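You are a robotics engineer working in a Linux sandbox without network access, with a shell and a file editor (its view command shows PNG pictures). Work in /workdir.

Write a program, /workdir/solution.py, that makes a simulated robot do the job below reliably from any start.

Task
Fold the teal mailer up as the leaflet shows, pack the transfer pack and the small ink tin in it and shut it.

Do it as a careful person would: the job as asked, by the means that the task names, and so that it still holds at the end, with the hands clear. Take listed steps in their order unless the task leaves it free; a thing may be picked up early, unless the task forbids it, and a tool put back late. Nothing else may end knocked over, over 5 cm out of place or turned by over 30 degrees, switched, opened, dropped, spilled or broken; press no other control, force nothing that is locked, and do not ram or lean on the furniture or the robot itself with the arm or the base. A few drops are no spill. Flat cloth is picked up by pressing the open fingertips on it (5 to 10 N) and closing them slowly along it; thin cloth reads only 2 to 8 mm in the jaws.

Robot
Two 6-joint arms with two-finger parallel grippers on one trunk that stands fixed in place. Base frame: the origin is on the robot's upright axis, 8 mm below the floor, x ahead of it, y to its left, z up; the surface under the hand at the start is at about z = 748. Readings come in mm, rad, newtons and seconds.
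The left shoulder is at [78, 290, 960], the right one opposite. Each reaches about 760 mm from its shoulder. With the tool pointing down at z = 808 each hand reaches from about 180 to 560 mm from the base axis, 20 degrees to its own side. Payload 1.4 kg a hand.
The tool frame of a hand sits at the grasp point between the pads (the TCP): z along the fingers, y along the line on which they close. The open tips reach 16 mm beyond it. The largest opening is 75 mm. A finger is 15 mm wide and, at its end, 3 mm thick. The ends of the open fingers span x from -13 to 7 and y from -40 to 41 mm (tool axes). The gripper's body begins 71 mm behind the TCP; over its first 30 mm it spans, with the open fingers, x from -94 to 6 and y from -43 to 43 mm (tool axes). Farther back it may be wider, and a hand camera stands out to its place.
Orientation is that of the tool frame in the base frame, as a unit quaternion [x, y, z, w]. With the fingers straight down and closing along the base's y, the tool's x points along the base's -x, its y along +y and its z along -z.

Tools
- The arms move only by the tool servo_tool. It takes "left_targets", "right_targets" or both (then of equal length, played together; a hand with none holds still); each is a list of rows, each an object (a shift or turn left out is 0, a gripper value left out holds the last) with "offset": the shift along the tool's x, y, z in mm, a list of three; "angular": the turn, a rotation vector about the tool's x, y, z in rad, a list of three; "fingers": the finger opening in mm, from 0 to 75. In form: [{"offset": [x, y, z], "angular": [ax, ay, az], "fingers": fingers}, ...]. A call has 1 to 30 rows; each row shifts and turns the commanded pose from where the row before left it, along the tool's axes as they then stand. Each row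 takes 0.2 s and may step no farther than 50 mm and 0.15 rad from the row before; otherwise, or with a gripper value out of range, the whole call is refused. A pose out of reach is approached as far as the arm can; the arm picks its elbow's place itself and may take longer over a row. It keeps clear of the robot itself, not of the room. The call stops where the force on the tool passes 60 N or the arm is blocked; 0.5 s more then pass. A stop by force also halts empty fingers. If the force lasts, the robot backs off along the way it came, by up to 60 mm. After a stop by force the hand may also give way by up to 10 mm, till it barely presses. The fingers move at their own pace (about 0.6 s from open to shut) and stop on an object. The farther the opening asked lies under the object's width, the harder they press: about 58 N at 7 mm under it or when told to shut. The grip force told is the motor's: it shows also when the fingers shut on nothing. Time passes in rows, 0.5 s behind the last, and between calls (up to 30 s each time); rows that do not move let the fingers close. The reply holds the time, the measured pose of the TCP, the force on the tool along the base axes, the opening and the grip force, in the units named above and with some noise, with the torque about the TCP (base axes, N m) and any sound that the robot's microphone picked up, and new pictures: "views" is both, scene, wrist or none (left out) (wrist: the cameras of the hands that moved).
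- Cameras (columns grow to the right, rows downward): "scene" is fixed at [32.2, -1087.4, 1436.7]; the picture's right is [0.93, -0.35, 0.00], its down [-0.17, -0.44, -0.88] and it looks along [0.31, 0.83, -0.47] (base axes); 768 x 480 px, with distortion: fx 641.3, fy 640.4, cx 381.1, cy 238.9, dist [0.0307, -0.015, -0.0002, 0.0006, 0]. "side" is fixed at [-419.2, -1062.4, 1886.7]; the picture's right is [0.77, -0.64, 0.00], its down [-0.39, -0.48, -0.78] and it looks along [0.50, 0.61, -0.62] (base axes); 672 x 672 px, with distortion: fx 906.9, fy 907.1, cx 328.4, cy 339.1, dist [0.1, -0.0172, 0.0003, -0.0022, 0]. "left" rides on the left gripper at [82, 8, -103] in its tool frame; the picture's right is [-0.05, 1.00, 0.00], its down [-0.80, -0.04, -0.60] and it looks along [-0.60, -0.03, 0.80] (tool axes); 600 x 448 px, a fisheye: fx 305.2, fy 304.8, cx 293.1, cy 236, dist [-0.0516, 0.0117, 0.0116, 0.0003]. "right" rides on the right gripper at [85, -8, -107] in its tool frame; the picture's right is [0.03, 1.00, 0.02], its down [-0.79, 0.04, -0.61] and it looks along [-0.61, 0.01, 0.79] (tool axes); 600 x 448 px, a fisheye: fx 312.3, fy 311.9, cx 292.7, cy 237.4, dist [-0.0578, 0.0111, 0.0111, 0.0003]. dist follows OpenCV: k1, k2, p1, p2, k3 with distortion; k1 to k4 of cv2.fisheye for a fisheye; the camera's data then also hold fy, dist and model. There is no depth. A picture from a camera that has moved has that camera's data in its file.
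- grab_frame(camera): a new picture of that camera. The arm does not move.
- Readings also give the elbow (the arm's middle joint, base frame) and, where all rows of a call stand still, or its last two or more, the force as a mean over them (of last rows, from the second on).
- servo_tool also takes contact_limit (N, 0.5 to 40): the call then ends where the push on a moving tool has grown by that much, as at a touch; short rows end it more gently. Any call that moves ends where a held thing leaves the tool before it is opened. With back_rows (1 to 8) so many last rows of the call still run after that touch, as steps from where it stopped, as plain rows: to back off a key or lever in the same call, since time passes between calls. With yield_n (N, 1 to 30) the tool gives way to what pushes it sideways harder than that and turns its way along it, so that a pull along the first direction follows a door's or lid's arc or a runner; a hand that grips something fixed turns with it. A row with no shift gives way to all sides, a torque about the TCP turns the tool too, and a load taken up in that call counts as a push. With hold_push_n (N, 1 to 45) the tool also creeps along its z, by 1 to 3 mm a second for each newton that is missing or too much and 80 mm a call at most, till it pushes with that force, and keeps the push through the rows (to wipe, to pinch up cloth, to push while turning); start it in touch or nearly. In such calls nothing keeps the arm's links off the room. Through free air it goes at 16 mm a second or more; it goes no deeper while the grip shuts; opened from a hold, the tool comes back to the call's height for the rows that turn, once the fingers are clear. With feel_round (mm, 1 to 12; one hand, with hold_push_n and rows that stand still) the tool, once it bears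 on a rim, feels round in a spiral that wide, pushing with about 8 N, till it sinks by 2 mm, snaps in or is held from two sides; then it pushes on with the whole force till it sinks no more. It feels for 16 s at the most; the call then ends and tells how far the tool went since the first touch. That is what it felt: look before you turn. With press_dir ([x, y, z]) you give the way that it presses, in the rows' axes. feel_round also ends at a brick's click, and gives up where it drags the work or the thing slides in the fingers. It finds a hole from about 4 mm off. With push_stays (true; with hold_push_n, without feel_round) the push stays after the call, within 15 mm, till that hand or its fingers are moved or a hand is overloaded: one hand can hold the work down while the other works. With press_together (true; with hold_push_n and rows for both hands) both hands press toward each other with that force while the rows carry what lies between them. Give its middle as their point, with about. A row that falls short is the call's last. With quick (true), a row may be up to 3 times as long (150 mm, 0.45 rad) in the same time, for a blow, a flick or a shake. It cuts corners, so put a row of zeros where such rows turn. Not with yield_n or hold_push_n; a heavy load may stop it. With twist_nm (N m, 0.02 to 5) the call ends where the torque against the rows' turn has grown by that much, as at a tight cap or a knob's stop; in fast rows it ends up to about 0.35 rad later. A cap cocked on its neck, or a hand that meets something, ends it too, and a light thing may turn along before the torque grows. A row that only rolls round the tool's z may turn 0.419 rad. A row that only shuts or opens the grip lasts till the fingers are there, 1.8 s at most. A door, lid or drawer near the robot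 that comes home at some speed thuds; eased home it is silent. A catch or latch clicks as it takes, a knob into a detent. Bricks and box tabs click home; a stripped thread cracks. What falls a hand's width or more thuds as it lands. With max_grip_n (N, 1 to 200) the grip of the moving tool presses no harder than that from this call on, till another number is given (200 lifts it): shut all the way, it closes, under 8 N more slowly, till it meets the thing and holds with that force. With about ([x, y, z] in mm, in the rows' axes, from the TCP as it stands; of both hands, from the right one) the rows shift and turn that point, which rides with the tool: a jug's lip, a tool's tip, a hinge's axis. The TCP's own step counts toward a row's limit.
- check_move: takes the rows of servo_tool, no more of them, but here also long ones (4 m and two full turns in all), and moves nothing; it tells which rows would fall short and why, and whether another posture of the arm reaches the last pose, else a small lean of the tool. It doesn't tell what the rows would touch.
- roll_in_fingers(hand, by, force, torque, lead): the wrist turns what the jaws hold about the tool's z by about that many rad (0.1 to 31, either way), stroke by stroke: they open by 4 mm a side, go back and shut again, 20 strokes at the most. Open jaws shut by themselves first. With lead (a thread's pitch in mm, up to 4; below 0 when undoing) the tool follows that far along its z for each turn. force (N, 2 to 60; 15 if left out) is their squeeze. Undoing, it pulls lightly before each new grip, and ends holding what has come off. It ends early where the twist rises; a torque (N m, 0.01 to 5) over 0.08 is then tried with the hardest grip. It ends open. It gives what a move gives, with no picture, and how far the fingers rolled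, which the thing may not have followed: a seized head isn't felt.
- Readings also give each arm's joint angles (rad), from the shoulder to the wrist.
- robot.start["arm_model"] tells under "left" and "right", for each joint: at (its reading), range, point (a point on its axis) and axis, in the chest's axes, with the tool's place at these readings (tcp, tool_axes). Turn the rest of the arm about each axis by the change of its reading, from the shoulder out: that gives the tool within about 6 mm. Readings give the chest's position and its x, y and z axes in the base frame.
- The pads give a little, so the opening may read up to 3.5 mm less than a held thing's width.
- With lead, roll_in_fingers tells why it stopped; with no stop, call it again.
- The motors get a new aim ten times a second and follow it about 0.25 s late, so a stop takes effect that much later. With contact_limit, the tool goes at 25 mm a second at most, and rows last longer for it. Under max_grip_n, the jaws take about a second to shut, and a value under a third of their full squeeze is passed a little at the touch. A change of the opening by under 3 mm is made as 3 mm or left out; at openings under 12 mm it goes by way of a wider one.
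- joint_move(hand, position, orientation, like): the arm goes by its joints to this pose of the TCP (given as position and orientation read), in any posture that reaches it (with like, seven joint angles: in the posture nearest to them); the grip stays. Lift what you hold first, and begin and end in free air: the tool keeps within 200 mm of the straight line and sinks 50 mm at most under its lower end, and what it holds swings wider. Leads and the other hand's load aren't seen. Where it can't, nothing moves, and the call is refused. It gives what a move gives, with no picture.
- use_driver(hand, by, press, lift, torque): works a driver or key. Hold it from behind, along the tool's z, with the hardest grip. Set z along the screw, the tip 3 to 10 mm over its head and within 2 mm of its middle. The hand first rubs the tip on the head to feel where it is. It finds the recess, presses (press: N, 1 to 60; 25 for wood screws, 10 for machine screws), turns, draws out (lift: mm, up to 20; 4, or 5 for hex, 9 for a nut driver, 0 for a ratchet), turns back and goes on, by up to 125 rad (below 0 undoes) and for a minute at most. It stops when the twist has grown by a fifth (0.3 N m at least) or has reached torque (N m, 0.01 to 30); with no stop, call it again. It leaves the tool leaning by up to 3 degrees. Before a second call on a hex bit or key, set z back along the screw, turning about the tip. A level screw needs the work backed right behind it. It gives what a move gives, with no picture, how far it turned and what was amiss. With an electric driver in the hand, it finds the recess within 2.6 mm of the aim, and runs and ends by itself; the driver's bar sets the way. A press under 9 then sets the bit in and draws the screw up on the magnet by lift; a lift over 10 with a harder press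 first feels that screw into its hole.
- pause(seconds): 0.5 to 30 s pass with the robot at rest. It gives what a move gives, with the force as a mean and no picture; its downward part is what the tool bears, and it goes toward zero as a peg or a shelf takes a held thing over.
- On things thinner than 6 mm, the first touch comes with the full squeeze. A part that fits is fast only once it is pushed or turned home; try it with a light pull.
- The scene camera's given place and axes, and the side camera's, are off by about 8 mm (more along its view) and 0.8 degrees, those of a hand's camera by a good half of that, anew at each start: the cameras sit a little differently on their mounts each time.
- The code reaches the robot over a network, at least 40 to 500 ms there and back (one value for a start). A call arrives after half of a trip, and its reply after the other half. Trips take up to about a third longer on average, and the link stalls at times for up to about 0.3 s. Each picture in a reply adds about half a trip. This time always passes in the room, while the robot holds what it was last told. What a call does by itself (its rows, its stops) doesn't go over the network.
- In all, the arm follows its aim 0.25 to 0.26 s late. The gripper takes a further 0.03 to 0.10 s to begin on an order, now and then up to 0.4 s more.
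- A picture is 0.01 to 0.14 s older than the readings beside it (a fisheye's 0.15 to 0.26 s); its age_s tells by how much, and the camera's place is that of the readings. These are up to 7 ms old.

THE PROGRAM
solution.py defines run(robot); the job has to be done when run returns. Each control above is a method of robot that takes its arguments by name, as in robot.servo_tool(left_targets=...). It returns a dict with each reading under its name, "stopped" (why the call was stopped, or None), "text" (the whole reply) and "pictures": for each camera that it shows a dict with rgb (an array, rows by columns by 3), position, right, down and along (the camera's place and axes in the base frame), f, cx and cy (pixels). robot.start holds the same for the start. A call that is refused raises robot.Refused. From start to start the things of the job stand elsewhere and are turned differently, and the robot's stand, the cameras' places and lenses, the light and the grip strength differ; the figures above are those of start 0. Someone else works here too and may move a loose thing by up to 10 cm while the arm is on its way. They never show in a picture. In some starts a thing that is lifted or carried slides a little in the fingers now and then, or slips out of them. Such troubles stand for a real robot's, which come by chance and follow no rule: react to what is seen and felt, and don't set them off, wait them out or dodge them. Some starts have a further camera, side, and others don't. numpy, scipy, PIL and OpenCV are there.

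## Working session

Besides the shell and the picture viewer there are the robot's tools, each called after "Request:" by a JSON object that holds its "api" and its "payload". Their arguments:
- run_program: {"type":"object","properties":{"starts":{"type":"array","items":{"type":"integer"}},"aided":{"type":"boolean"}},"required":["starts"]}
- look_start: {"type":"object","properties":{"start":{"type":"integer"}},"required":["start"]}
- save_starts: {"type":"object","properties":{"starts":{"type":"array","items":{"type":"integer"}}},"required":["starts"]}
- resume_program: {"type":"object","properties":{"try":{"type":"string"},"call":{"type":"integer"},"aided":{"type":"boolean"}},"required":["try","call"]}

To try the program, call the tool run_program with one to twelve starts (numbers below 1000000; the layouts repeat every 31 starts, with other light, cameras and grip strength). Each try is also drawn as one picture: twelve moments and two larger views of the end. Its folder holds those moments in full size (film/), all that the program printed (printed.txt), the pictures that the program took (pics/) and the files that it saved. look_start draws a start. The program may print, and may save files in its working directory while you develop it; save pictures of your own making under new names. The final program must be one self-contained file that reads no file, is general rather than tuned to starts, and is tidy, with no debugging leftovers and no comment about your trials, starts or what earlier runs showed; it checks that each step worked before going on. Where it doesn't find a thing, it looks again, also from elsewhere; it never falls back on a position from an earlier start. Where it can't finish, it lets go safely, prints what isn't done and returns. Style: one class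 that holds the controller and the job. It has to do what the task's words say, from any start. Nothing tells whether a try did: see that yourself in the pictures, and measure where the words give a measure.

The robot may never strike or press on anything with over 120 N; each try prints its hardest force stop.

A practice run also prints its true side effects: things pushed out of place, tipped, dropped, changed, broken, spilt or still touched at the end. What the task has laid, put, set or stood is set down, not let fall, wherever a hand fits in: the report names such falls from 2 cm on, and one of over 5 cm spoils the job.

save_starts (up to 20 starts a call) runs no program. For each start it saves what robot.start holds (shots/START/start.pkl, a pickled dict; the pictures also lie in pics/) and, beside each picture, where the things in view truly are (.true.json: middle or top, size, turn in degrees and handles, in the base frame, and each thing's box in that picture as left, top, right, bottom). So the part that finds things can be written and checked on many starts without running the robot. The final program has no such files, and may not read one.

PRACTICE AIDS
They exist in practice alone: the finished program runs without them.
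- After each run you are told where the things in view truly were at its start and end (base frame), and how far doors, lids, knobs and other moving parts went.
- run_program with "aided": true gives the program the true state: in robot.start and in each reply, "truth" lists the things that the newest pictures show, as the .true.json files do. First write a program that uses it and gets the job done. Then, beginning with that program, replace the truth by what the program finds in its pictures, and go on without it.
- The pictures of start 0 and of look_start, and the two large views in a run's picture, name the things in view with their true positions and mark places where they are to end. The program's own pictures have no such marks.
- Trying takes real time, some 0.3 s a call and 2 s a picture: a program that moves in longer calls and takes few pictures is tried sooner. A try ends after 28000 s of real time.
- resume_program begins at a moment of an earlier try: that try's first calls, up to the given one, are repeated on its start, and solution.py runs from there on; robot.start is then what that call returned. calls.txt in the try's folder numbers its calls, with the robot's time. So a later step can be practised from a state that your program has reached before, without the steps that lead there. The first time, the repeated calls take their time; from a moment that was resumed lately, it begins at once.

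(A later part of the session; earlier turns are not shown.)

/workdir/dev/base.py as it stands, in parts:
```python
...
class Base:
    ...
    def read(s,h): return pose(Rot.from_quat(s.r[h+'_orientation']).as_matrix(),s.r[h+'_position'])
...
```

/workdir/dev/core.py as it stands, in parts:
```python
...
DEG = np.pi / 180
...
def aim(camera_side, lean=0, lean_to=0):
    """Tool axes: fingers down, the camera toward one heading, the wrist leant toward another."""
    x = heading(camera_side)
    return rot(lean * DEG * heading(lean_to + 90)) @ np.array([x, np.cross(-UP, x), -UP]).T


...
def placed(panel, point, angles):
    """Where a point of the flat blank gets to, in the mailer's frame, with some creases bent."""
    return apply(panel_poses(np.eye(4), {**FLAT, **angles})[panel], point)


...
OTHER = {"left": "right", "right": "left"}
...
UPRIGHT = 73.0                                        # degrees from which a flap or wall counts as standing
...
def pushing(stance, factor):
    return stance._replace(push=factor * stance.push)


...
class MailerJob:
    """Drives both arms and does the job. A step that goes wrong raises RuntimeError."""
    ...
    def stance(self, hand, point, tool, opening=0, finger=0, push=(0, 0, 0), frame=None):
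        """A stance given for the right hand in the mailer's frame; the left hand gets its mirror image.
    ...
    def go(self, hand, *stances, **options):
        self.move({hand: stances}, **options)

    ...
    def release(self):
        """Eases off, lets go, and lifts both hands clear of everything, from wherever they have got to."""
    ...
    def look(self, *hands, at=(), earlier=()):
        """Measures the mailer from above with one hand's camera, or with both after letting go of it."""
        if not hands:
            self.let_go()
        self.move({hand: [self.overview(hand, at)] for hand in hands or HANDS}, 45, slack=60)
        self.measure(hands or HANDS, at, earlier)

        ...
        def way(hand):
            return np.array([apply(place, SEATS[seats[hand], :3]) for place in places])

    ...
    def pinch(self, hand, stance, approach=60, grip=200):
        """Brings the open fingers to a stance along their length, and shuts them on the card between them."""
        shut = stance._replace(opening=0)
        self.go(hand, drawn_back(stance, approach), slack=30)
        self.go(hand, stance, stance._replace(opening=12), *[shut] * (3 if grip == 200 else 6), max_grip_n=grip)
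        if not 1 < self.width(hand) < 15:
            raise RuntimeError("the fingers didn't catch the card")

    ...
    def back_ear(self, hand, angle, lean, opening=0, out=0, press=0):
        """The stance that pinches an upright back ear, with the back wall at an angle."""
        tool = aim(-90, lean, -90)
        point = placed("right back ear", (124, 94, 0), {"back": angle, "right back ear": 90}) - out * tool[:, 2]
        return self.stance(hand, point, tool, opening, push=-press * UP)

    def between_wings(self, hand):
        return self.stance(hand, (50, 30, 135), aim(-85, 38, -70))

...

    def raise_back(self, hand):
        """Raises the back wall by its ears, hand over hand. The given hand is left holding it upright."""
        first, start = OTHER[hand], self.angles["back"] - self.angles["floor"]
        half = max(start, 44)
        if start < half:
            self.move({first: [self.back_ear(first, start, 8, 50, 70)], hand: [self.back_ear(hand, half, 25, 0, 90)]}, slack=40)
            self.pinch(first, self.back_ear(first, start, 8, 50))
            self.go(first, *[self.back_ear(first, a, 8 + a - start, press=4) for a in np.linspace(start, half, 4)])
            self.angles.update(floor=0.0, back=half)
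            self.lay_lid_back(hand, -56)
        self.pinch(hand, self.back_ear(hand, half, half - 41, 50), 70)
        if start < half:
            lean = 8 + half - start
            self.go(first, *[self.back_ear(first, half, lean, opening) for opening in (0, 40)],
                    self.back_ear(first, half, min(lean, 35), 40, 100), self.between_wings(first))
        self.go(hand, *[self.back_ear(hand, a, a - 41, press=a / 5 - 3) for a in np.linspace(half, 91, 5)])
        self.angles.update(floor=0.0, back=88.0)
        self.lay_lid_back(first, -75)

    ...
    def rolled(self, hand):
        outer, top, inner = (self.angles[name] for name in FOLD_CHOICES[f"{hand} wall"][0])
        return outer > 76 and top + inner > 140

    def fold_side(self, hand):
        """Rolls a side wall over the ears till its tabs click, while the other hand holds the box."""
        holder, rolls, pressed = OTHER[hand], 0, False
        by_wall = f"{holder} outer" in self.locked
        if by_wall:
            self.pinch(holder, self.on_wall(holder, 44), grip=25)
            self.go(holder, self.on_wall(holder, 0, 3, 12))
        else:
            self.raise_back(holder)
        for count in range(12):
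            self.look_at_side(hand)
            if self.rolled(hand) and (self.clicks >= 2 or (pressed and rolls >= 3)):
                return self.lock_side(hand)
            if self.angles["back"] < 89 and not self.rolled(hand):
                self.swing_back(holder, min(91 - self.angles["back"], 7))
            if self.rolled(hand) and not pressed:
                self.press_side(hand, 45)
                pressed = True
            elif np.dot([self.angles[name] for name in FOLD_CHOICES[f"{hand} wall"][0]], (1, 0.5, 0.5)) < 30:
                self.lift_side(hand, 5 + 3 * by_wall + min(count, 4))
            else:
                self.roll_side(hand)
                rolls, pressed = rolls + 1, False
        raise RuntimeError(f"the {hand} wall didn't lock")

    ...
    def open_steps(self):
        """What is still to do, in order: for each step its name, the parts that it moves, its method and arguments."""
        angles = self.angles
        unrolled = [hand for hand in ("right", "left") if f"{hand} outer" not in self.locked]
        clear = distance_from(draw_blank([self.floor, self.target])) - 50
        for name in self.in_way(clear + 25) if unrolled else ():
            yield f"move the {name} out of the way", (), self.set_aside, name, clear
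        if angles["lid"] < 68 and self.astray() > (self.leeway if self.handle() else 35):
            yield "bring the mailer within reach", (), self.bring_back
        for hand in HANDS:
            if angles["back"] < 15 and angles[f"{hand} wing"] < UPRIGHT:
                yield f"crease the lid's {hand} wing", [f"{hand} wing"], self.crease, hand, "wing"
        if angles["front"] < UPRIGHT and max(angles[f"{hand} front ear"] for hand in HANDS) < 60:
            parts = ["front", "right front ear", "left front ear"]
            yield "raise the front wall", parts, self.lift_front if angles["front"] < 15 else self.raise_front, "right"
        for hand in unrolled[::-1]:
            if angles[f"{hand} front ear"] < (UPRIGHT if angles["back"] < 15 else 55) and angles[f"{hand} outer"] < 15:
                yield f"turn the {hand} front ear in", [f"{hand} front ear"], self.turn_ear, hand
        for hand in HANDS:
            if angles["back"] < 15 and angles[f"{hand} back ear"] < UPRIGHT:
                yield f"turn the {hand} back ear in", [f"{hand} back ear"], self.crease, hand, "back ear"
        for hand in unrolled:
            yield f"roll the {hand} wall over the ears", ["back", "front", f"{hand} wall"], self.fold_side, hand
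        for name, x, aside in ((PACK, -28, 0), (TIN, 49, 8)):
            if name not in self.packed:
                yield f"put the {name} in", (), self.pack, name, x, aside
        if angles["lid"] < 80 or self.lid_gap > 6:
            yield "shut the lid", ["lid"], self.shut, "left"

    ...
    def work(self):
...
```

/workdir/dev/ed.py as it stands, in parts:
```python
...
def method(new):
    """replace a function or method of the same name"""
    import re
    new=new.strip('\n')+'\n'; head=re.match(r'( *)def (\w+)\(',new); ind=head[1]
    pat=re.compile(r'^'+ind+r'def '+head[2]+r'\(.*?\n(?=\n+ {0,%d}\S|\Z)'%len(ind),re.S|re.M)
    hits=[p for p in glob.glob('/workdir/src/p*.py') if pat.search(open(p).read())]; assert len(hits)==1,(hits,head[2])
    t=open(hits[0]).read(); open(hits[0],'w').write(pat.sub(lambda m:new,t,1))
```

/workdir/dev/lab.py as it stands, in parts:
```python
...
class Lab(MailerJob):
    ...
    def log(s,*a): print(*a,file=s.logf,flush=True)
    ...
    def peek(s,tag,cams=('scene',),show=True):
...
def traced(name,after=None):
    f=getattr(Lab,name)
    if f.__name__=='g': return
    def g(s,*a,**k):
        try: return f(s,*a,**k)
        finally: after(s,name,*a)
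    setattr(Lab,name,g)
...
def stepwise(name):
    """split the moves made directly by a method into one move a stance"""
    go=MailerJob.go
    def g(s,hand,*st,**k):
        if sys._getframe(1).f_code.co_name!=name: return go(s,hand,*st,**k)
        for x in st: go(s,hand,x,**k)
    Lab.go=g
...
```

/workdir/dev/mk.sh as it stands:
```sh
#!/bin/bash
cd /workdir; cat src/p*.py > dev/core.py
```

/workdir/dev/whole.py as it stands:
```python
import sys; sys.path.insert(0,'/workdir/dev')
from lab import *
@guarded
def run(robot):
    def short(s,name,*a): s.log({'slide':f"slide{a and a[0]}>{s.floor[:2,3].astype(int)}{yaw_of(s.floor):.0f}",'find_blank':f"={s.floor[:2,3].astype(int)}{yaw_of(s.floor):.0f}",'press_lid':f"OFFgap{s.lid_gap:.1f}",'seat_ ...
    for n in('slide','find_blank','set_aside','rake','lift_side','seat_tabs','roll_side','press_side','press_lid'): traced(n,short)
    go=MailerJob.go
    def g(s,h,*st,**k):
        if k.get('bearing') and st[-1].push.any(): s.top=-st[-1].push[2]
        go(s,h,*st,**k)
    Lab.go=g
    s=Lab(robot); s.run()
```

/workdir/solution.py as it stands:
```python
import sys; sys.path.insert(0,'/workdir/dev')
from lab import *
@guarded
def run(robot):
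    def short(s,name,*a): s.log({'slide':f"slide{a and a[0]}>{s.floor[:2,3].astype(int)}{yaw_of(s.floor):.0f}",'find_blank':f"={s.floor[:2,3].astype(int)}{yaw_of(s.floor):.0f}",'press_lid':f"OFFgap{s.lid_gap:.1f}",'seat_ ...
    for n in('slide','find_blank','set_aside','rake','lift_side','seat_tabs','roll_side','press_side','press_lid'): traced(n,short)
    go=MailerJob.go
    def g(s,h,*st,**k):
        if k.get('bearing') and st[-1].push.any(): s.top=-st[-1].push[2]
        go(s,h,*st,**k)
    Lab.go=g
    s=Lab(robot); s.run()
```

View /workdir/v/a.png

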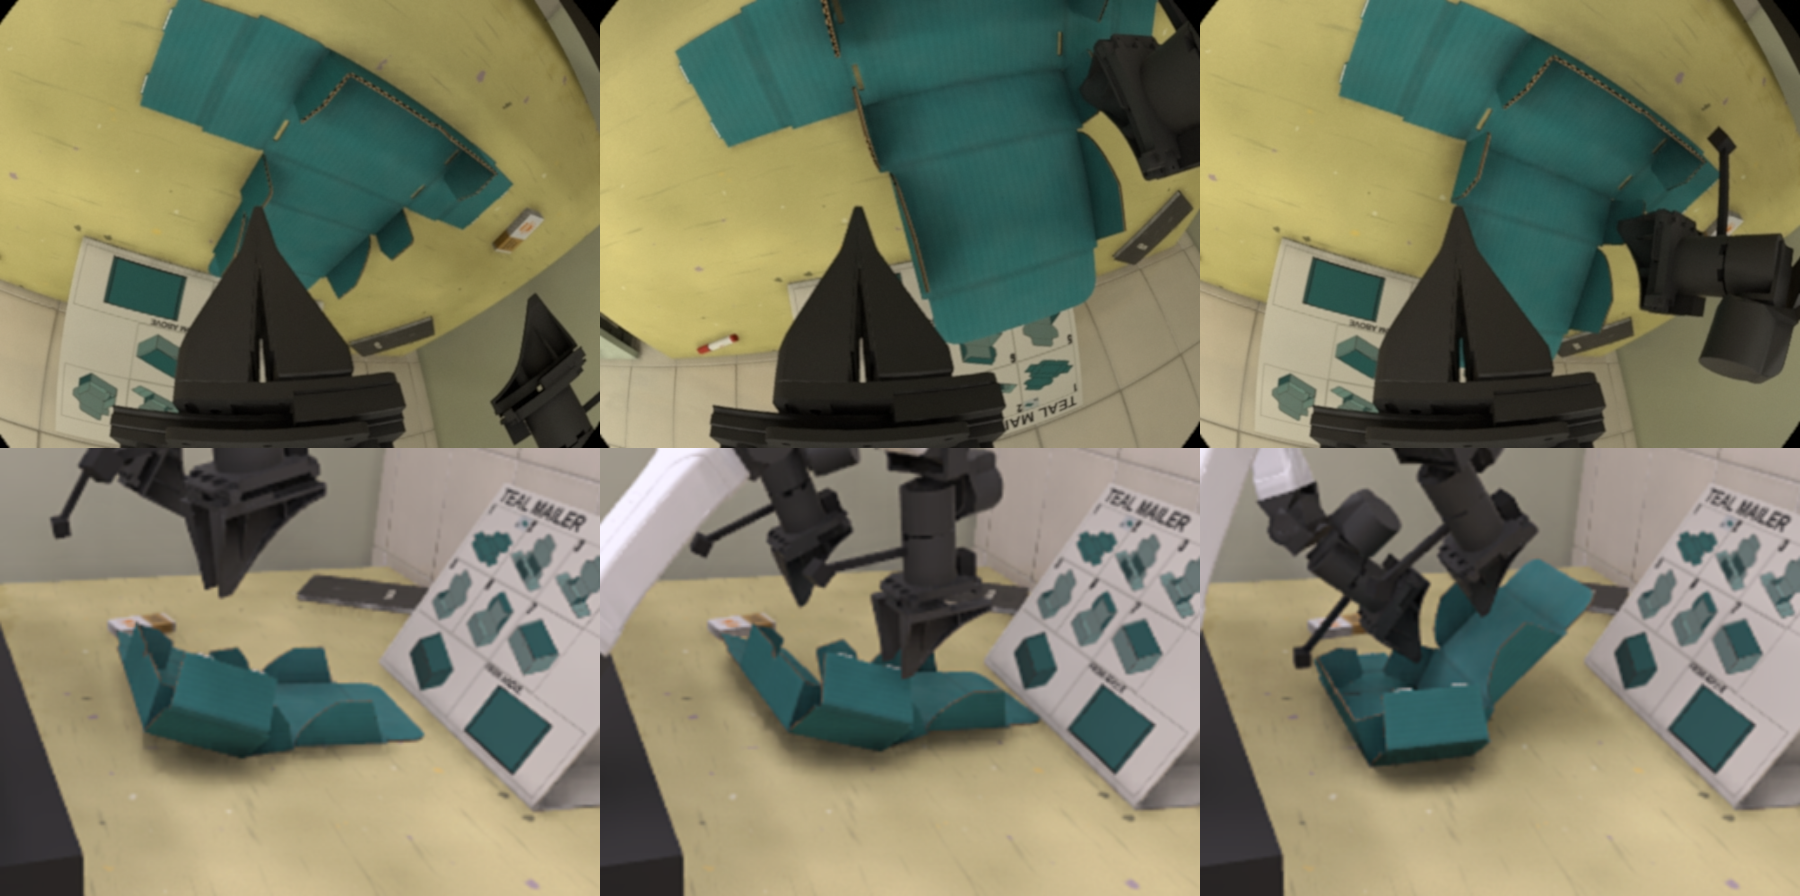

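```bash
cd /workdir && cat > dev/r9.py <<'EOF'
import sys; sys.path.insert(0,'/workdir/dev')
from lab import *
@guarded
def run(robot):
    s=Lab(robot,'144_start57/c369')
    s.auto=('scene',); s.show='all'
    stepwise('raise_back')
    s.raise_back('left')
EOF
cp dev/r9.py solution.py
```

```text
(no output)
```

Request:
{"api": "resume_program", "payload": {"try": "144_start57", "call": 369, "aided": true}}

```text
start 57: the program ran to its end; ended at 739 s after 48 calls; force stops 0; side effects: order box left back ear is still touched; picture: runs/145_start57/film.png
truly, at the start (base frame, mm): teal mailer middle [305.0, -17.0, 735.0], turned -81.0 degrees; transfer pack middle [411.0, 226.0, 742.0], turned -10.0 degrees; teal mailer inside top [309.0, -17.0, 736.0], turned -81.0 degrees; small ink tin middle [198.0, -432.0, 743.0], turned 26.0 degrees; teal mailer right inner wall middle [338.0, -219.0, 735.0], turned to 0.0 degrees (shut 90.0, open 0.0); teal mailer right wall top middle [332.0, -185.0, 735.0], turned to 0.0 degrees (shut 90.0, open 0.0); teal mailer right outer wall middle [327.0, -151.0, 735.0], turned to 0.0 degrees (shut 90.0, open 0.0); teal mailer right front ear middle [235.0, -158.0, 735.0], turned to -0.0 degrees (shut 90.0, open 0.0); teal mailer right back ear middle [416.0, -128.0, 735.0], turned to 0.0 degrees (shut 90.0, open 0.0); teal mailer front wall middle [213.0, -32.0, 735.0], turned to 0.0 degrees (shut 90.0, open 0.0); teal mailer right lid wing middle [506.0, -101.0, 735.0], turned to 0.0 degrees (shut 90.0, open 0.0); teal mailer back wall middle [397.0, -2.0, 735.0], turned to -0.0 degrees (shut 90.0, open 0.0); teal mailer left inner wall middle [272.0, 184.0, 735.0], turned to 0.0 degrees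 (shut 90.0, open 0.0); teal mailer left wall top middle [277.0, 150.0, 735.0], turned to 0.0 degrees (shut 90.0, open 0.0); teal mailer lid middle [487.0, 12.0, 735.0], turned to -0.0 degrees (shut 90.0, open 0.0); teal mailer left outer wall middle [283.0, 116.0, 735.0], turned to 0.0 degrees (shut 90.0, open 0.0)
truly, at the end (base frame, mm): teal mailer middle [383.0, -12.0, 735.0], turned -91.0 degrees; transfer pack middle [415.0, 348.0, 742.0], turned 8.0 degrees; teal mailer inside top [387.0, -12.0, 737.0], turned -91.0 degrees; small ink tin middle [198.0, -432.0, 743.0], turned 26.0 degrees; teal mailer left back ear middle [443.0, 88.0, 776.0], turned to 88.4 degrees (shut 90.0, open 0.0); teal mailer left outer wall middle [384.0, 123.0, 735.0], turned to 0.2 degrees (shut 90.0, open 0.0); teal mailer left front ear middle [348.0, 91.0, 767.0], turned to 85.7 degrees (shut 90.0, open 0.0); teal mailer left lid wing middle [514.0, 79.0, 842.0], turned to 89.9 degrees (shut 90.0, open 0.0); teal mailer left wall top middle [385.0, 158.0, 735.0], turned to -0.0 degrees (shut 90.0, open 0.0); teal mailer back wall middle [464.0, -13.0, 759.0], turned to 50.5 degrees (shut 90.0, open 0.0); teal mailer right lid wing middle [511.0, -103.0, 842.0], turned to 95.9 degrees (shut 90.0, open 0.0); teal mailer right back ear middle [441.0, -112.0, 776.0], turned to 89.9 degrees (shut 90.0, open 0.0); teal mailer left inner wall middle [385.0, 192.0, 735.0], turned to 0.0 degrees (shut 90.0, open 0.0); teal mailer lid middle [528.0, -14.0, 825.0], turned to -7.2 degrees (shut 90.0, open 0.0); teal mailer right front ear middle [346.0, -113.0, 767.0], turned to 86.0 degrees (shut 90.0, open 0.0); teal mailer front wall middle [320.0, -11.0, 766.0], turned to 87.2 degrees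 (shut 90.0, open 0.0)
truly, parts that move: teal mailer right inner wall turns from 90 (shut) to 0 (open) degrees: 0 at the start, 0 to 0 on the way, -0 at the end; teal mailer right wall top turns from 90 (shut) to 0 (open) degrees: 0 at the start, 0 to 0.6 on the way, 0.6 at the end; teal mailer right outer wall turns from 90 (shut) to 0 (open) degrees: 0 at the start, -0.4 to 0.4 on the way, 0 at the end; teal mailer right front ear turns from 90 (shut) to 0 (open) degrees: -0 at the start, -71.8 to 161.2 on the way, 86 at the end; teal mailer right back ear turns from 90 (shut) to 0 (open) degrees: 0 at the start, 0 to 172 on the way, 89.9 at the end; teal mailer front wall turns from 90 (shut) to 0 (open) degrees: 0 at the start, 0 to 159.4 on the way, 87.2 at the end; teal mailer right lid wing turns from 90 (shut) to 0 (open) degrees: 0 at the start, 0 to 172 on the way, 95.9 at the end; teal mailer back wall turns from 90 (shut) to 0 (open) degrees: -0 at the start, -0.1 to 54.7 on the way, 50.5 at the end
```

```bash
cd /workdir && d=$(ls -d runs/* | tail -1); echo $d; cut -c1-220 $d/log.txt; cat $d/err.txt
```

```text
runs/145_start57
1 raise_back | F=86 Lbe=95 Lfe=86 Rbe=96 Rfe=86 Rw=96 | box[2 4 0] yaw0 tilt0 l[100  29 121] e[ 0 -1 -1] f[ 2 -2  0] w0 g39 r[101  82  91] e[ 1 -2 -2] f[ 3 -6  0] w50 g0
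2 g |  | box[2 4 0] yaw0 tilt0 l[100  29 121] e[ 0 -1 -1] f[1 0 0] w0 g40 r[102  84  82] e[ 2 -2 -1] f[ 1 -3  0] w50 g0
3 g | Rbe=90 | box[-1  3  0] yaw0 tilt0 l[100  29 121] e[ 0 -1 -1] f[ 2 -1  0] w0 g40 r[100  90  22] e[ 1 -4 -2] f[ 1 -4  1] w2 g51
4 g |  | box[-1  3  0] yaw0 tilt0 l[100  29 121] e[ 0 -1 -1] f[1 0 1] w0 g39 r[101  90  21] e[ 1 -4 -3] f[ 0 -6  5] w2 g52
5 g | B=8 lid=-10 | box[-1  2  0] yaw-1 tilt0 l[100  29 121] e[ 0 -1 -1] f[2 0 1] w0 g39 r[99 86 25] e[-1 -1 -6] f[0 4 0] w2 g51
6 g | B=23 lid=-0 | box[0 2 0] yaw-1 tilt0 l[100  29 121] e[ 0 -1 -1] f[1 0 1] w0 g39 r[102  77  31] e[ 2 -1 -6] f[-1  5  0] w2 g51
7 g | B=37 Lw=90 | box[1 1 0] yaw-2 tilt0 l[100  29 121] e[ 0 -1 -1] f[ 1 -2  0] w0 g39 r[102  67  33] e[ 2 -1 -7] f[-2  3  1] w2 g51
8 g |  | box[1 1 0] yaw-2 tilt0 l[ 17 147 113] e[ 2 -3  0] f[ 3 -7  0] w0 g40 r[102  67  33] e[ 2 -1 -7] f[-1  2 -1] w2 g50
9 g | B=21 lid=-7 | box[  5 -13   0] yaw-2 tilt0 l[ 13 179  63] e[-2 -4 -6] f[ 1 -1 -1] w0 g40 r[106  64  31] e[ 6 -4 -9] f[-1  2  0] w2 g51
10 g |  | box[  6 -14   0] yaw-2 tilt0 l[ 52  32 137] e[2 2 2] f[-2  3 -1] w0 g39 r[106  64  31] e[ 6 -4 -9] f[-1  1  1] w2 g51
11 g |  | box[  6 -14   0] yaw-1 tilt0 l[ 99  63 109] e[ 0 -1 -1] f[ 3 -6  0] w50 g0 r[105  64  31] e[ 6 -4 -9] f[-1  1  0] w2 g51
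12 g | Lbe=89 | box[  5 -15   0] yaw-1 tilt0 l[97 67 39] e[-3 -1 -1] f[ 1 -3  1] w2 g51 r[104  64  31] e[ 4 -4 -9] f[0 2 1] w2 g52
13 g |  | box[  5 -15   0] yaw-1 tilt0 l[97 67 39] e[-3 -1 -1] f[ 0 -3  1] w2 g51 r[104  64  32] e[ 4 -4 -8] f[ 0  1 -2] w2 g51
14 g |  | box[  5 -15   0] yaw-1 tilt0 l[97 67 39] e[-3 -1 -1] f[ 1 -3  1] w2 g51 r[102  67  36] e[ 2 -1 -4] f[-1  0  0] w40 g0
15 g |  | box[  5 -15   0] yaw-1 tilt0 l[97 67 39] e[-3 -1 -1] f[ 0 -3  0] w2 g51 r[101  10 118] e[ 2  0 -4] f[-1  1 -2] w40 g0
16 g |  | box[  5 -15   0] yaw-1 tilt0 l[97 67 39] e[-2 -1 -1] f[ 2 -3  1] w2 g51 r[ 53  29 131] e[ 3 -1 -4] f[ 2 -4  0] w0 g38
17 g |  | box[  5 -15   0] yaw-1 tilt0 l[98 67 38] e[-2 -1 -2] f[ 1 -2  5] w2 g51 r[ 53  28 131] e[ 3 -2 -4] f[ 2 -2  0] w0 g39
18 g | B=32 | box[  5 -14   0] yaw0 tilt0 l[96 58 42] e[-3 -2  1] f[-2  4  8] w2 g50 r[ 53  28 131] e[ 3 -2 -4] f[ 1 -1  0] w0 g39
19 g | B=43 | box[  5 -14   0] yaw0 tilt0 l[97 49 43] e[-3 -2  4] f[ 0  1 12] w2 g51 r[ 53  28 131] e[ 3 -2 -4] f[ 2 -1  0] w0 g38
20 g | B=50 | box[  5 -14   0] yaw0 tilt0 l[98 45 42] e[-2  2  6] f[ 0 -1 16] w2 g51 r[ 53  28 131] e[ 3 -2 -4] f[ 2 -1  0] w0 g38
21 g | B=55 | box[  5 -14   0] yaw0 tilt0 l[97 42 40] e[-3  6  8] f[ 0 -2 19] w2 g51 r[ 53  28 131] e[ 3 -2 -4] f[ 0 -2  0] w0 g39
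22 g |  | box[  5 -13   0] yaw0 tilt0 l[98 43 40] e[-2  6  8] f[ 1 -3 18] w2 g51 r[ 17  84 140] e[ 2 -2  0] f[ 3 -3 -1] w0 g39
23 g | B=50 | box[  7 -12   0] yaw1 tilt0 l[97 46 40] e[-3  9  8] f[ 1  0 15] w2 g51 r[ 14 114 126] e[-1  2 -1] f[-2  4 -1] w0 g38
24 g |  | box[  7 -11   0] yaw1 tilt0 l[97 46 40] e[-3  9  8] f[ 0 -1 15] w2 g51 r[ 49  31 134] e[-1  1 -1] f[-2  3  0] w0 g38cat: runs/145_start57/err.txt: No such file or directory
```

```bash
cd /workdir && grep -n -A12 "^FOLD_CHOICES" src/p21_tracking.py && cp -r src dev/old/src_144 && cat > /tmp/e2.py <<'EOF'
import sys; sys.path.insert(0,'/workdir/dev'); from ed import *
method('''
    def lay_lid_back(self, hand):
        """Bends the lid back on the held back wall, which takes the wings out of the hands' way."""
        def at(angle, force=0):
            tilt = (self.angles["back"] + angle) * DEG
            point = placed("lid", (15, 205, 3), {"back": self.angles["back"], "lid": angle})
            return self.stance(hand, point, aim(-85, 38, -70), push=(0, force * np.sin(tilt), -force * np.cos(tilt)))

        start, end, clear = self.angles["lid"], np.interp(self.angles["back"], (44, 88), (-56, -75)), self.between_wings(hand)
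        if start > end / 2 + 5:
            self.go(hand, clear, at(start + 12))
            self.go(hand, at(start - 23, 2.5), at(end, 3.5), at(end, 3.5), at(end / 2), step=14)
            self.angles["lid"] = end / 2
            self.go(hand, clear)
''')
method('''
    def raise_back(self, hand):
        """Raises the back wall by its ears, hand over hand, till the given hand is seen to hold it upright."""
        taker = hand if self.angles["back"] - self.angles["floor"] > 44 and not self.goal[hand].push.any() else OTHER[hand]
        for _ in range(8):
            self.take_back(taker)
            self.lay_lid_back(OTHER[taker])
            self.look(OTHER[taker], at=["back", "lid"])
            if taker == hand and self.angles["back"] > 78:
                return
            taker = OTHER[taker]
        raise RuntimeError("the back wall didn't come up")
''')
sub('''    def raise_back(self, hand):''','''    def take_back(self, hand):
        """Takes the back wall by an ear, from the other hand if that holds it, and turns it up as far as the hand can lean."""
        giver, start = OTHER[hand], self.angles["back"] - self.angles["floor"]
        lean = max(8 - 0.2 * start, start - np.interp(self.angles["lid"], (-18, -8), (41, 18)))
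        end = min(start + 52 - lean, 91)
        self.pinch(hand, self.back_ear(hand, start, lean, 50), 70)
        if self.goal[giver].push.any():
            eased = pushing(self.goal[giver], 0)
            self.go(giver, eased, eased._replace(opening=40), self.back_ear(giver, start, 35, 40, 100), self.between_wings(giver))
        self.go(hand, *[self.back_ear(hand, a, lean + a - start, press=max(4, a / 5 - 3)) for a in np.linspace(start, end, 5)])
        self.angles.update(floor=0.0, back=min(end, 88))

    def raise_back(self, hand):''')
sub('''            if self.angles["back"] < 89 and not self.rolled(hand):
''','''            if self.angles["back"] < UPRIGHT and not self.rolled(hand):
                self.raise_back(holder)
                continue
            if self.angles["back"] < 89 and not self.rolled(hand):
''')
sub("self.lid_gap > 6","self.lid_gap > 1")
EOF
python3 /tmp/e2.py && cp dev/whole.py solution.py && python3 dev/dry.py 9 26 2>&1 | grep -v "card\|SHELF\|arms 2" | tail
cat > dev/r9.py <<'EOF'
import sys; sys.path.insert(0,'/workdir/dev')
from lab import *
@guarded
def run(robot):
    s=Lab(robot,'144_start57/c369')
    for n in('take_back','lay_lid_back'): traced(n,lambda s,name,*a: s.peek(name+' '+a[0]))
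    s.raise_back('left')
EOF
```

```text
20:FOLD_CHOICES = fold_choices()
21-PANEL_RIMS = [np.c_[np.linspace(o, np.roll(o, -1, 0), 4, endpoint=False, axis=1).reshape(-1, 2), np.zeros(4 * len(o))]
22-              for _, _, _, o in PANELS.values()]
23-
24-
25-def cover(views, floor, angles):
26-    """How well the model's silhouette covers the teal in the pictures and nothing else, with no card under the table."""
27-    rims = [apply(t, rim) for t, rim in zip(panel_poses(floor, angles).values(), PANEL_RIMS)]
28-    total = 2 * min(0.0, np.concatenate(rims)[:, 2].min() - floor[2, 3] + 3) * (abs(angles["floor"]) < 3)
29-    for view in views:
30-        evidence = view["evidence"][::2, ::2]
31-        mask = np.zeros(evidence.shape, np.uint8)
32-        for corners in np.split((project(view, np.concatenate(rims)) * 8).astype(np.int32), np.cumsum([len(r) for r in rims[:-1]])):
The mailer is folded, packed and shut.
The mailer is folded, packed and shut.
dry done
```

```bash
cd /workdir && cat src/p21_tracking.py; cat dev/dry.py | head -80
```

```text
# ------------------------------------------------------------------ following the mailer as it is folded

def fold_choices():
    """For each part of the mailer: its creases, and the sets of angles at which it may be found."""
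    rolled = np.array([(0, 0, 0), (26, 0, 0), (44, 14, 0), (48, 36, 14), (50, 50, 52), (70, 60, 80), (90, 72, 90), (90, 88, 92)])
    rolling = np.concatenate([np.linspace(a, b, 6, endpoint=False) for a, b in zip(rolled, rolled[1:])]
                             + [rolled[-1:], np.mgrid[20:53:4, 0:41:10, 1:2].reshape(3, -1).T, np.mgrid[46:55:4, 28:45:8, 60:73:6].reshape(3, -1).T])
    backs = np.r_[np.mgrid[0:1, 0:91:6, -60:31:6].reshape(3, -1).T, np.mgrid[6:13:6, 24:55:6, -48:1:6].reshape(3, -1).T]
    lids = np.r_[np.mgrid[-58:91:4, -30:81:10].reshape(2, -1).T, np.mgrid[62:91:4, 90:121:10].reshape(2, -1).T]
    choices = {"back": (["floor", "back", "lid"], backs), "front": (["front"], np.c_[0:120:3]), "lid": (["lid", "tuck"], lids)}
    for side in HANDS:
        choices[f"{side} wall"] = ([f"{side} {part}" for part in ("outer", "top", "inner")], rolling)
        for flap, least in (("front ear", -66), ("back ear", 0), ("wing", 0)):
            choices[f"{side} {flap}"] = ([f"{side} {flap}"], np.c_[least:115:3])
    return choices


FOLD_CHOICES = fold_choices()
PANEL_RIMS = [np.c_[np.linspace(o, np.roll(o, -1, 0), 4, endpoint=False, axis=1).reshape(-1, 2), np.zeros(4 * len(o))]
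              for _, _, _, o in PANELS.values()]


def cover(views, floor, angles):
    """How well the model's silhouette covers the teal in the pictures and nothing else, with no card under the table."""
    rims = [apply(t, rim) for t, rim in zip(panel_poses(floor, angles).values(), PANEL_RIMS)]
    total = 2 * min(0.0, np.concatenate(rims)[:, 2].min() - floor[2, 3] + 3) * (abs(angles["floor"]) < 3)
    for view in views:
        evidence = view["evidence"][::2, ::2]
        mask = np.zeros(evidence.shape, np.uint8)
        for corners in np.split((project(view, np.concatenate(rims)) * 8).astype(np.int32), np.cumsum([len(r) for r in rims[:-1]])):
            cv2.fillPoly(mask, [corners], 1, shift=4)
        total += evidence[mask > 0].sum() / 12
    return total


def search_floor(views, floor, angles):
    """The rough place of a mailer that has been pushed."""
    def climb(place):
        best = cover(views, place, angles)
        for step in (40, 40, 40, 20, 20, 20, 10, 10, 10, 5, 5):
            for x, y, yaw in step * np.r_[np.eye(3), -np.eye(3)] * (1, 1, 0.4):
                other = place @ flat_pose(x, y, 0, yaw)
                score = cover(views, other, angles)
                if score > best:
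                    best, place = score, other
        return best, place

    return max((climb(floor @ flat_pose(0, 0, 0, yaw)) for yaw in (0, -40, 40)), key=lambda found: found[0])[1]


def search_fold(views, floor, angles, part, doubt):
    """The angles of one part that suit the pictures best; those expected, unless the pictures outweigh the doubt."""
    creases, choices = FOLD_CHOICES[part]
    numbers = np.flatnonzero(np.isin(EDGE_PANEL, [list(PANELS).index(name) for name in creases]))

    def edges(bent):
        total = 0.0
        for view in views:
            _, _, uv, normal, kind = outline_in(view, panel_poses(floor, bent), numbers)
            total += (np.isfinite(find_edges(view, uv, normal, kind, 2)) - np.where(kind == SHADE_STEP, 0.3, 0.45)).sum()
        return total

    expected = [angles[name] for name in creases]
    options = [{**angles, **dict(zip(creases, choice))} for choice in [expected, *choices]]
    surprise = doubt * np.r_[0, 2 + 0.03 * np.abs(choices - expected).max(1)]
    scores = np.array([cover(views, floor, bent) for bent in options]) - surprise
    likely = [k for k in np.argsort(-scores)[:50] if scores[k] > scores.max() - 40]
    return options[max(likely, key=lambda k: scores[k] + edges(options[k]))]


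def track(views, floor, angles, parts, locked):
    """Finds the mailer's place and folds in pictures, from where it should be.

    The named parts may be at any angle; the locked creases don't move.
    """
    def fitted(place, bent, reaches=(8, 5, 3, 2, 2)):
        loose = {name: 2.5 for name, angle in bent.items() if abs(angle) > 4 and name not in locked}
        return fit_mailer(views, place, bent, (6, 6, 1e-3, 3), loose, reaches=reaches)

    def merit(fit):
        return fit["count"] * fit["share"]

    def searched(place, bent):
        fit = fitted(place, bent, (12, 7, 4, 2))
        place = fit["floor"] if fit["share"] > 0.45 else place
        for part in free:
            if part in parts:
                bent = search_fold(views, place, bent, part, 1)
        fit = fitted(place, bent)
        for _ in range(2):
            amiss = [part for part in free if (part in parts or len(views) > 1 or fit["share"] < 0.75)
                     and any(fit["hits"][name] < 0.6 * fit["due"][name] - 3 for name in FOLD_CHOICES[part][0])]
            if not amiss:
                break
            place = fit["floor"] if fit["share"] > 0.45 else place
            for part in amiss:
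                bent = search_fold(views, place, bent, part, 1 if part in parts else 4)
            fit = max(fit, fitted(place, bent), key=merit)
        return fit

    free = [part for part, (creases, _) in FOLD_CHOICES.items() if locked.isdisjoint(creases)]
    best = searched(floor, angles)
    for _ in range(2):
        if best["share"] < 0.75:
            floor = search_floor(views, floor, angles)
            other = searched(floor, angles)
            best, angles = max(best, other, key=merit), other["angles"]
    return best
"""dry run of solution.py on a perfect robot without physics: reach, row limits, arm clearance, names"""
import sys,runpy,symtable,builtins,os
os.makedirs('/tmp/dry',exist_ok=True); os.chdir('/tmp/dry')
import lab
from lab import *
def names(t,G):
    for sy in t.get_symbols():
        if t.get_name()!='top' and sy.is_global() and sy.is_referenced() and sy.get_name() not in G and not hasattr(builtins,sy.get_name()): print('UNDEFINED',sy.get_name(),'in',t.get_name())
    for c in t.get_children(): names(c,G)
names(symtable.symtable(open('/workdir/dev/core.py').read(),'c','exec'),vars(lab))
class Fake:
    Refused=ValueError
    start=pickle.load(open('/workdir/shots/8/start.pkl','rb'))
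    def servo_tool(s,**k):
        for h in HANDS:
            for r in k.get(h+'_targets',[]):
                if np.linalg.norm(r.get('offset',0))>50 or np.linalg.norm(r.get('angular',0))>.15: print('ROW TOO LONG',h,r)
        return s.pause()
    def pause(s,**k):
        L=s.lab; r=dict(L.reply); r['stopped']=None
        for h in HANDS:
            T=forward(L.chain[h],L.aimed[h])[0]@inv(TIP); r[h+'_position']=T[:3,3]; r[h+'_orientation']=Rotation.from_matrix(T[:3,:3]).as_quat()
            r[h+'_joint angles']=np.insert(L.aimed[h],2,0); r[h+'_gripper_width']=max(2*any(f.name in('pinch','lift_front','raise_back','fold_side','bring_back') for f in traceback.extract_stack()),L.goal[h].opening); r['heard']='click, click'; r[h+'_grasp_force']=3
        return r
    joint_move=pause
    def grab_frame(s,camera): return s.start
BN=['fore']*7+['wrist']+['rail']*6+['body']*3+['cam']*3
F=Fake(); init=Lab.__init__
def i2(s,*a,**k): init(s,*a,**k); sight(s,'left'); F.lab=s; s.card=(6,); s.worst=999; s.dry=True; s.warn=''
Lab.__init__=i2; plan=Lab.plan
def p2(s,h,st,slack,b):
    q=s.aimed[h]
    for x in st:
        q2,miss=s.solve(h,x.pose,q)
        if miss>slack: print('UNREACH',h,apply(inv(s.floor),x.pose[:3,3]),np.round(inverse(s.chain[h],x.pose,q)[0],2).tolist()); break
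        q=q2; t,pp,ax=forward(s.chain[h],q); A=arm_balls(s.chain[h],q+np.cross(ax,t[:3,3]-pp)@x.push/STIFFNESS)
        sh=np.minimum(155-A[:,0]+A[:,3],842-A[:,2]+A[:,3])
        if sh.max()>0: s.warn=f'SHELF {BN[sh.argmax()]} {sh.max():.0f}'
        if (arm_balls(s.chain[h],q)@[0,0,1,-1]<s.floor[2,3]+5).any(): s.warn='TABLE'
        A0=arm_balls(s.chain[h],inverse(s.chain[h],x.pose,q)[0])
        for n,t in panel_poses(s.floor,s.angles).items():
            p=apply(inv(t),A0[:,:3]); ol=PANELS[n][3].astype(np.float32)
            d=np.hypot([max(0,-cv2.pointPolygonTest(ol,(float(a),float(b)),True)) for a,b in p[:,:2]],p[:,2])-1.5-A0[:,3]
            if d.min()<s.card[0]: s.card=(round(d.min()),h,BN[d.argmin()],n)
        s.balls[h].append((A,A0))
    return plan(s,h,st,slack,b)
Lab.plan=p2
def pl(s,plans,o):
    r=MailerJob.play(s,plans,o); s.reply=F.pause(); return r
Lab.play=pl
seen=set()
def print(*a):
    if str(a) not in seen: seen.add(str(a)); builtins.print(*a)
def pk(s,tag,*a,**k):
    if s.worst<25: print(tag,'arms',round(s.worst),*s.pair)
    if s.warn: print(tag,s.warn)
    if len(s.card)>1: print(tag,'card',*s.card)
    s.card=(6,); s.worst=999; s.warn=''
def mv(s,*a,**k):
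    s.balls={h:[[arm_balls(s.chain[h],inverse(s.chain[h],p,s.aimed[h])[0]) for p in(s.command[h],s.goal[h].pose)]] for h in HANDS}
    MailerJob.move(s,*a,**k)
    for i in range(1,max(map(len,s.balls.values()))):
      for m in 0,1:
        A,B=(b[min(i,len(b)-1)][m] for b in s.balls.values()); D=np.linalg.norm(A[:,None,:3]-B[None,:,:3],axis=2)-A[:,None,3]-B[None,:,3]
        if D.min()<s.worst: s.worst=D.min(); s.pair=[BN[i] for i in np.unravel_index(D.argmin(),D.shape)]+['true']*m
    f=[f for f in traceback.extract_stack() if f.name not in('mv','go','g','run','_run_code','_run_module_code','run_path','<module>','<lambda>','attempt','_attempt','work')]; pk(s,'>'.join(x.name for x in f)+f':{traceback.extract_stack()[-2].lineno if not f else f[-1].lineno}')
Lab.move=mv; Lab.peek=pk; Lab.cheat=lambda s:None

import json,core
def layout(n):
    T={}
    for f in glob.glob(f'/workdir/shots/{n}/pics/*.true.json'): T.update({t['name']:t for t in json.load(open(f))['things']})
    return T
def sight(s,h,anew=False):
    if s.floor is None: s.truth=T; s.floor=s.true_floor(); s.world=np.eye(4)
    s.sightings.append((h,)); return True
def spot(s,v):
    if not hasattr(s,'mem'): s.mem={n:Thing(np.r_[T[n]['centre'][:2],s.table()],T[n]['yaw'],*T[n]['size'][:2]) for n in(PACK,TIN)}
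    s.mem.update(s.things); s.things.update(s.mem)
def chart(v,M,th):
```

```bash
cd /workdir && python3 - <<'EOF'
import sys; sys.path.insert(0,'/workdir/dev'); from ed import *
sub('at=["back", "lid"])','at=["back"])')
EOF
python3 dev/dry.py 26 2>&1 | grep "raise_back"; cp dev/r9.py solution.py
```

```text
fold_side>raise_back>take_back:1656 card -4 right cam front
fold_side>raise_back>lay_lid_back:1643 card -14 left rail tuck
fold_side>raise_back>take_back:1655 card 4 right cam right front ear
fold_side>raise_back>lay_lid_back:1643 card -24 right rail tuck
```

Request:
{"api": "resume_program", "payload": {"try": "144_start57", "call": 369, "aided": true}}

```text
start 57: the program ran to its end; ended at 764 s after 41 calls; force stops 0; side effects: order box left back ear is still touched; picture: runs/146_start57/film.png
truly, at the start (base frame, mm): teal mailer middle [305.0, -17.0, 735.0], turned -81.0 degrees; transfer pack middle [411.0, 226.0, 742.0], turned -10.0 degrees; teal mailer inside top [309.0, -17.0, 736.0], turned -81.0 degrees; small ink tin middle [198.0, -432.0, 743.0], turned 26.0 degrees; teal mailer right inner wall middle [338.0, -219.0, 735.0], turned to 0.0 degrees (shut 90.0, open 0.0); teal mailer right wall top middle [332.0, -185.0, 735.0], turned to 0.0 degrees (shut 90.0, open 0.0); teal mailer right outer wall middle [327.0, -151.0, 735.0], turned to 0.0 degrees (shut 90.0, open 0.0); teal mailer right front ear middle [235.0, -158.0, 735.0], turned to -0.0 degrees (shut 90.0, open 0.0); teal mailer right back ear middle [416.0, -128.0, 735.0], turned to 0.0 degrees (shut 90.0, open 0.0); teal mailer front wall middle [213.0, -32.0, 735.0], turned to 0.0 degrees (shut 90.0, open 0.0); teal mailer right lid wing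 middle [506.0, -101.0, 735.0], turned to 0.0 degrees (shut 90.0, open 0.0); teal mailer back wall middle [397.0, -2.0, 735.0], turned to -0.0 degrees (shut 90.0, open 0.0); teal mailer left inner wall middle [272.0, 184.0, 735.0], turned to 0.0 degrees (shut 90.0, open 0.0); teal mailer left wall top middle [277.0, 150.0, 735.0], turned to 0.0 degrees (shut 90.0, open 0.0); teal mailer lid middle [487.0, 12.0, 735.0], turned to -0.0 degrees (shut 90.0, open 0.0); teal mailer left outer wall middle [283.0, 116.0, 735.0], turned to 0.0 degrees (shut 90.0, open 0.0)
truly, at the end (base frame, mm): teal mailer middle [382.0, -9.0, 735.0], turned -93.0 degrees; transfer pack middle [415.0, 348.0, 742.0], turned 8.0 degrees; teal mailer inside top [386.0, -10.0, 737.0], turned -93.0 degrees; small ink tin middle [198.0, -432.0, 743.0], turned 26.0 degrees; teal mailer left back ear middle [421.0, 89.0, 765.0], turned to 89.7 degrees (shut 90.0, open 0.0); teal mailer left outer wall middle [390.0, 125.0, 735.0], turned to 0.1 degrees (shut 90.0, open 0.0); teal mailer left front ear middle [352.0, 94.0, 766.0], turned to 85.8 degrees (shut 90.0, open 0.0); teal mailer left wall top middle [391.0, 160.0, 735.0], turned to -0.0 degrees (shut 90.0, open 0.0); teal mailer left lid wing middle [466.0, 78.0, 861.0], turned to 89.9 degrees (shut 90.0, open 0.0); teal mailer back wall middle [443.0, -13.0, 767.0], turned to 90.7 degrees (shut 90.0, open 0.0); teal mailer left inner wall middle [393.0, 195.0, 735.0], turned to 0.0 degrees (shut 90.0, open 0.0); teal mailer front wall middle [320.0, -6.0, 766.0], turned to 87.5 degrees (shut 90.0, open 0.0); teal mailer right lid wing middle [457.0, -103.0, 861.0], turned to 96.0 degrees (shut 90.0, open 0.0); teal mailer lid middle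 [479.0, -14.0, 846.0], turned to -37.9 degrees (shut 90.0, open 0.0); teal mailer right front ear middle [342.0, -109.0, 766.0], turned to 86.0 degrees (shut 90.0, open 0.0); teal mailer right back ear middle [411.0, -111.0, 765.0], turned to 90.6 degrees (shut 90.0, open 0.0)
truly, parts that move: teal mailer right inner wall turns from 90 (shut) to 0 (open) degrees: 0 at the start, 0 to 0 on the way, -0 at the end; teal mailer right wall top turns from 90 (shut) to 0 (open) degrees: 0 at the start, 0 to 0.6 on the way, 0.6 at the end; teal mailer right outer wall turns from 90 (shut) to 0 (open) degrees: 0 at the start, 0 to 0.5 on the way, 0.5 at the end; teal mailer right front ear turns from 90 (shut) to 0 (open) degrees: -0 at the start, -0 to 86.1 on the way, 86 at the end; teal mailer right back ear turns from 90 (shut) to 0 (open) degrees: 0 at the start, 0 to 96.4 on the way, 90.6 at the end; teal mailer front wall turns from 90 (shut) to 0 (open) degrees: 0 at the start, 0 to 87.5 on the way, 87.5 at the end; teal mailer right lid wing turns from 90 (shut) to 0 (open) degrees: 0 at the start, 0 to 96 on the way, 96 at the end; teal mailer back wall turns from 90 (shut) to 0 (open) degrees: -0 at the start, -0 to 91.2 on the way, 90.7 at the end
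```

```bash
cd /workdir && d=$(ls -d runs/* | tail -1); echo $d; cut -c1-220 $d/log.txt; cat $d/err.txt
```

```text
runs/146_start57
take_back right | B=39 F=86 Lbe=95 Lfe=86 Rbe=89 Rfe=86 Rw=96 | box[2 2 0] yaw-1 tilt0 l[152 -19 178] e[3 1 3] f[-2  2  0] w0 g40 r[102  69  35] e[ 3  1 -5] f[-1  4  2] w2 g51
lay_lid_back left | B=23 lid=-11 Lw=90 | box[  3 -12   0] yaw-2 tilt0 l[ 50  30 135] e[0 0 0] f[-2  4  0] w0 g40 r[104  65  32] e[ 4 -3 -8] f[-1  2  4] w2 g51
raise_back 380  | box[1 3] yaw-0  ERR Rbe+7 
take_back left | B=73 Lbe=90 | box[2 3 0] yaw-0 tilt0 l[99 47 35] e[-1 -1 -4] f[ 0 -2 14] w2 g51 r[ 50  30 132] e[ 0  0 -3] f[ 1  0 -1] w0 g38
lay_lid_back right | lid=-39 | box[2 3 0] yaw1 tilt0 l[99 47 35] e[-1 -1 -4] f[ 1 -1 11] w2 g51 r[ 50  30 134] e[ 0  0 -1] f[-1  3  0] w0 g37
raise_back 392  | box[0 3] yaw1   
take_back right | B=91 | box[0 3 1] yaw1 tilt0 l[ 52  29 133] e[ 2 -1 -2] f[ 1 -2  1] w0 g36 r[101  34  26] e[ 1 -3 -6] f[ 1 -2 14] w2 g51
lay_lid_back left |  | box[0 3 1] yaw1 tilt0 l[ 52  29 133] e[ 2 -1 -2] f[ 1 -2  1] w0 g36 r[101  34  26] e[ 1 -3 -6] f[ 1 -2 14] w2 g51
raise_back 401  | box[0 1] yaw1   
take_back left |  | box[0 1 0] yaw1 tilt0 l[102  32  26] e[ 3 -4 -6] f[ 2 -5 15] w2 g51 r[ 50  28 131] e[ 0 -2 -4] f[ 1 -3  0] w0 g39
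lay_lid_back right |  | box[0 1 0] yaw1 tilt0 l[102  32  26] e[ 3 -4 -6] f[ 2 -5 15] w2 g51 r[ 50  28 131] e[ 0 -2 -4] f[ 1 -3  0] w0 g39
raise_back 410  | box[0 2] yaw0   cat: runs/146_start57/err.txt: No such file or directory
```

```bash
cd /workdir && cat > dev/r8.py <<'EOF'
import sys; sys.path.insert(0,'/workdir/dev')
from lab import *
@guarded
def run(robot):
    s=Lab(robot,open('/workdir/dev/from.txt').read().strip())
    def short(s,name,*a): s.log({'press_lid':f"OFFgap{s.lid_gap:.1f}",'seat_tabs':f"tabs@{getattr(s,'top',0):.0f}"}.get(name,name))
    for n in('set_aside','rake','lift_side','seat_tabs','roll_side','press_side','press_lid','take_back'): traced(n,short)
    go=MailerJob.go
    def g(s,h,*st,**k):
        if k.get('bearing') and st[-1].push.any(): s.top=-st[-1].push[2]
        go(s,h,*st,**k)
    Lab.go=g; s.troubles=0
    try: s.work()
    finally: s.release()
EOF
echo 144_start57/c369 > dev/from.txt; cp dev/r8.py solution.py
sed -i "s/'press_side','press_lid')/'press_side','press_lid','take_back')/" dev/whole.py
python3 - <<'EOF'
p='/workdir/T'; t=open(p).read()
t=t.replace("""elif l in('lift_side','roll_side'):
            n[cur+l]+=1
            if n[cur+l]>1:""","""elif l in('lift_side','roll_side','take_back'):
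            n[cur+l]+=1
            if n[cur+l]>1+(l=='take_back'):""")
open(p,'w').write(t)
EOF
```

```text
(no output)
```

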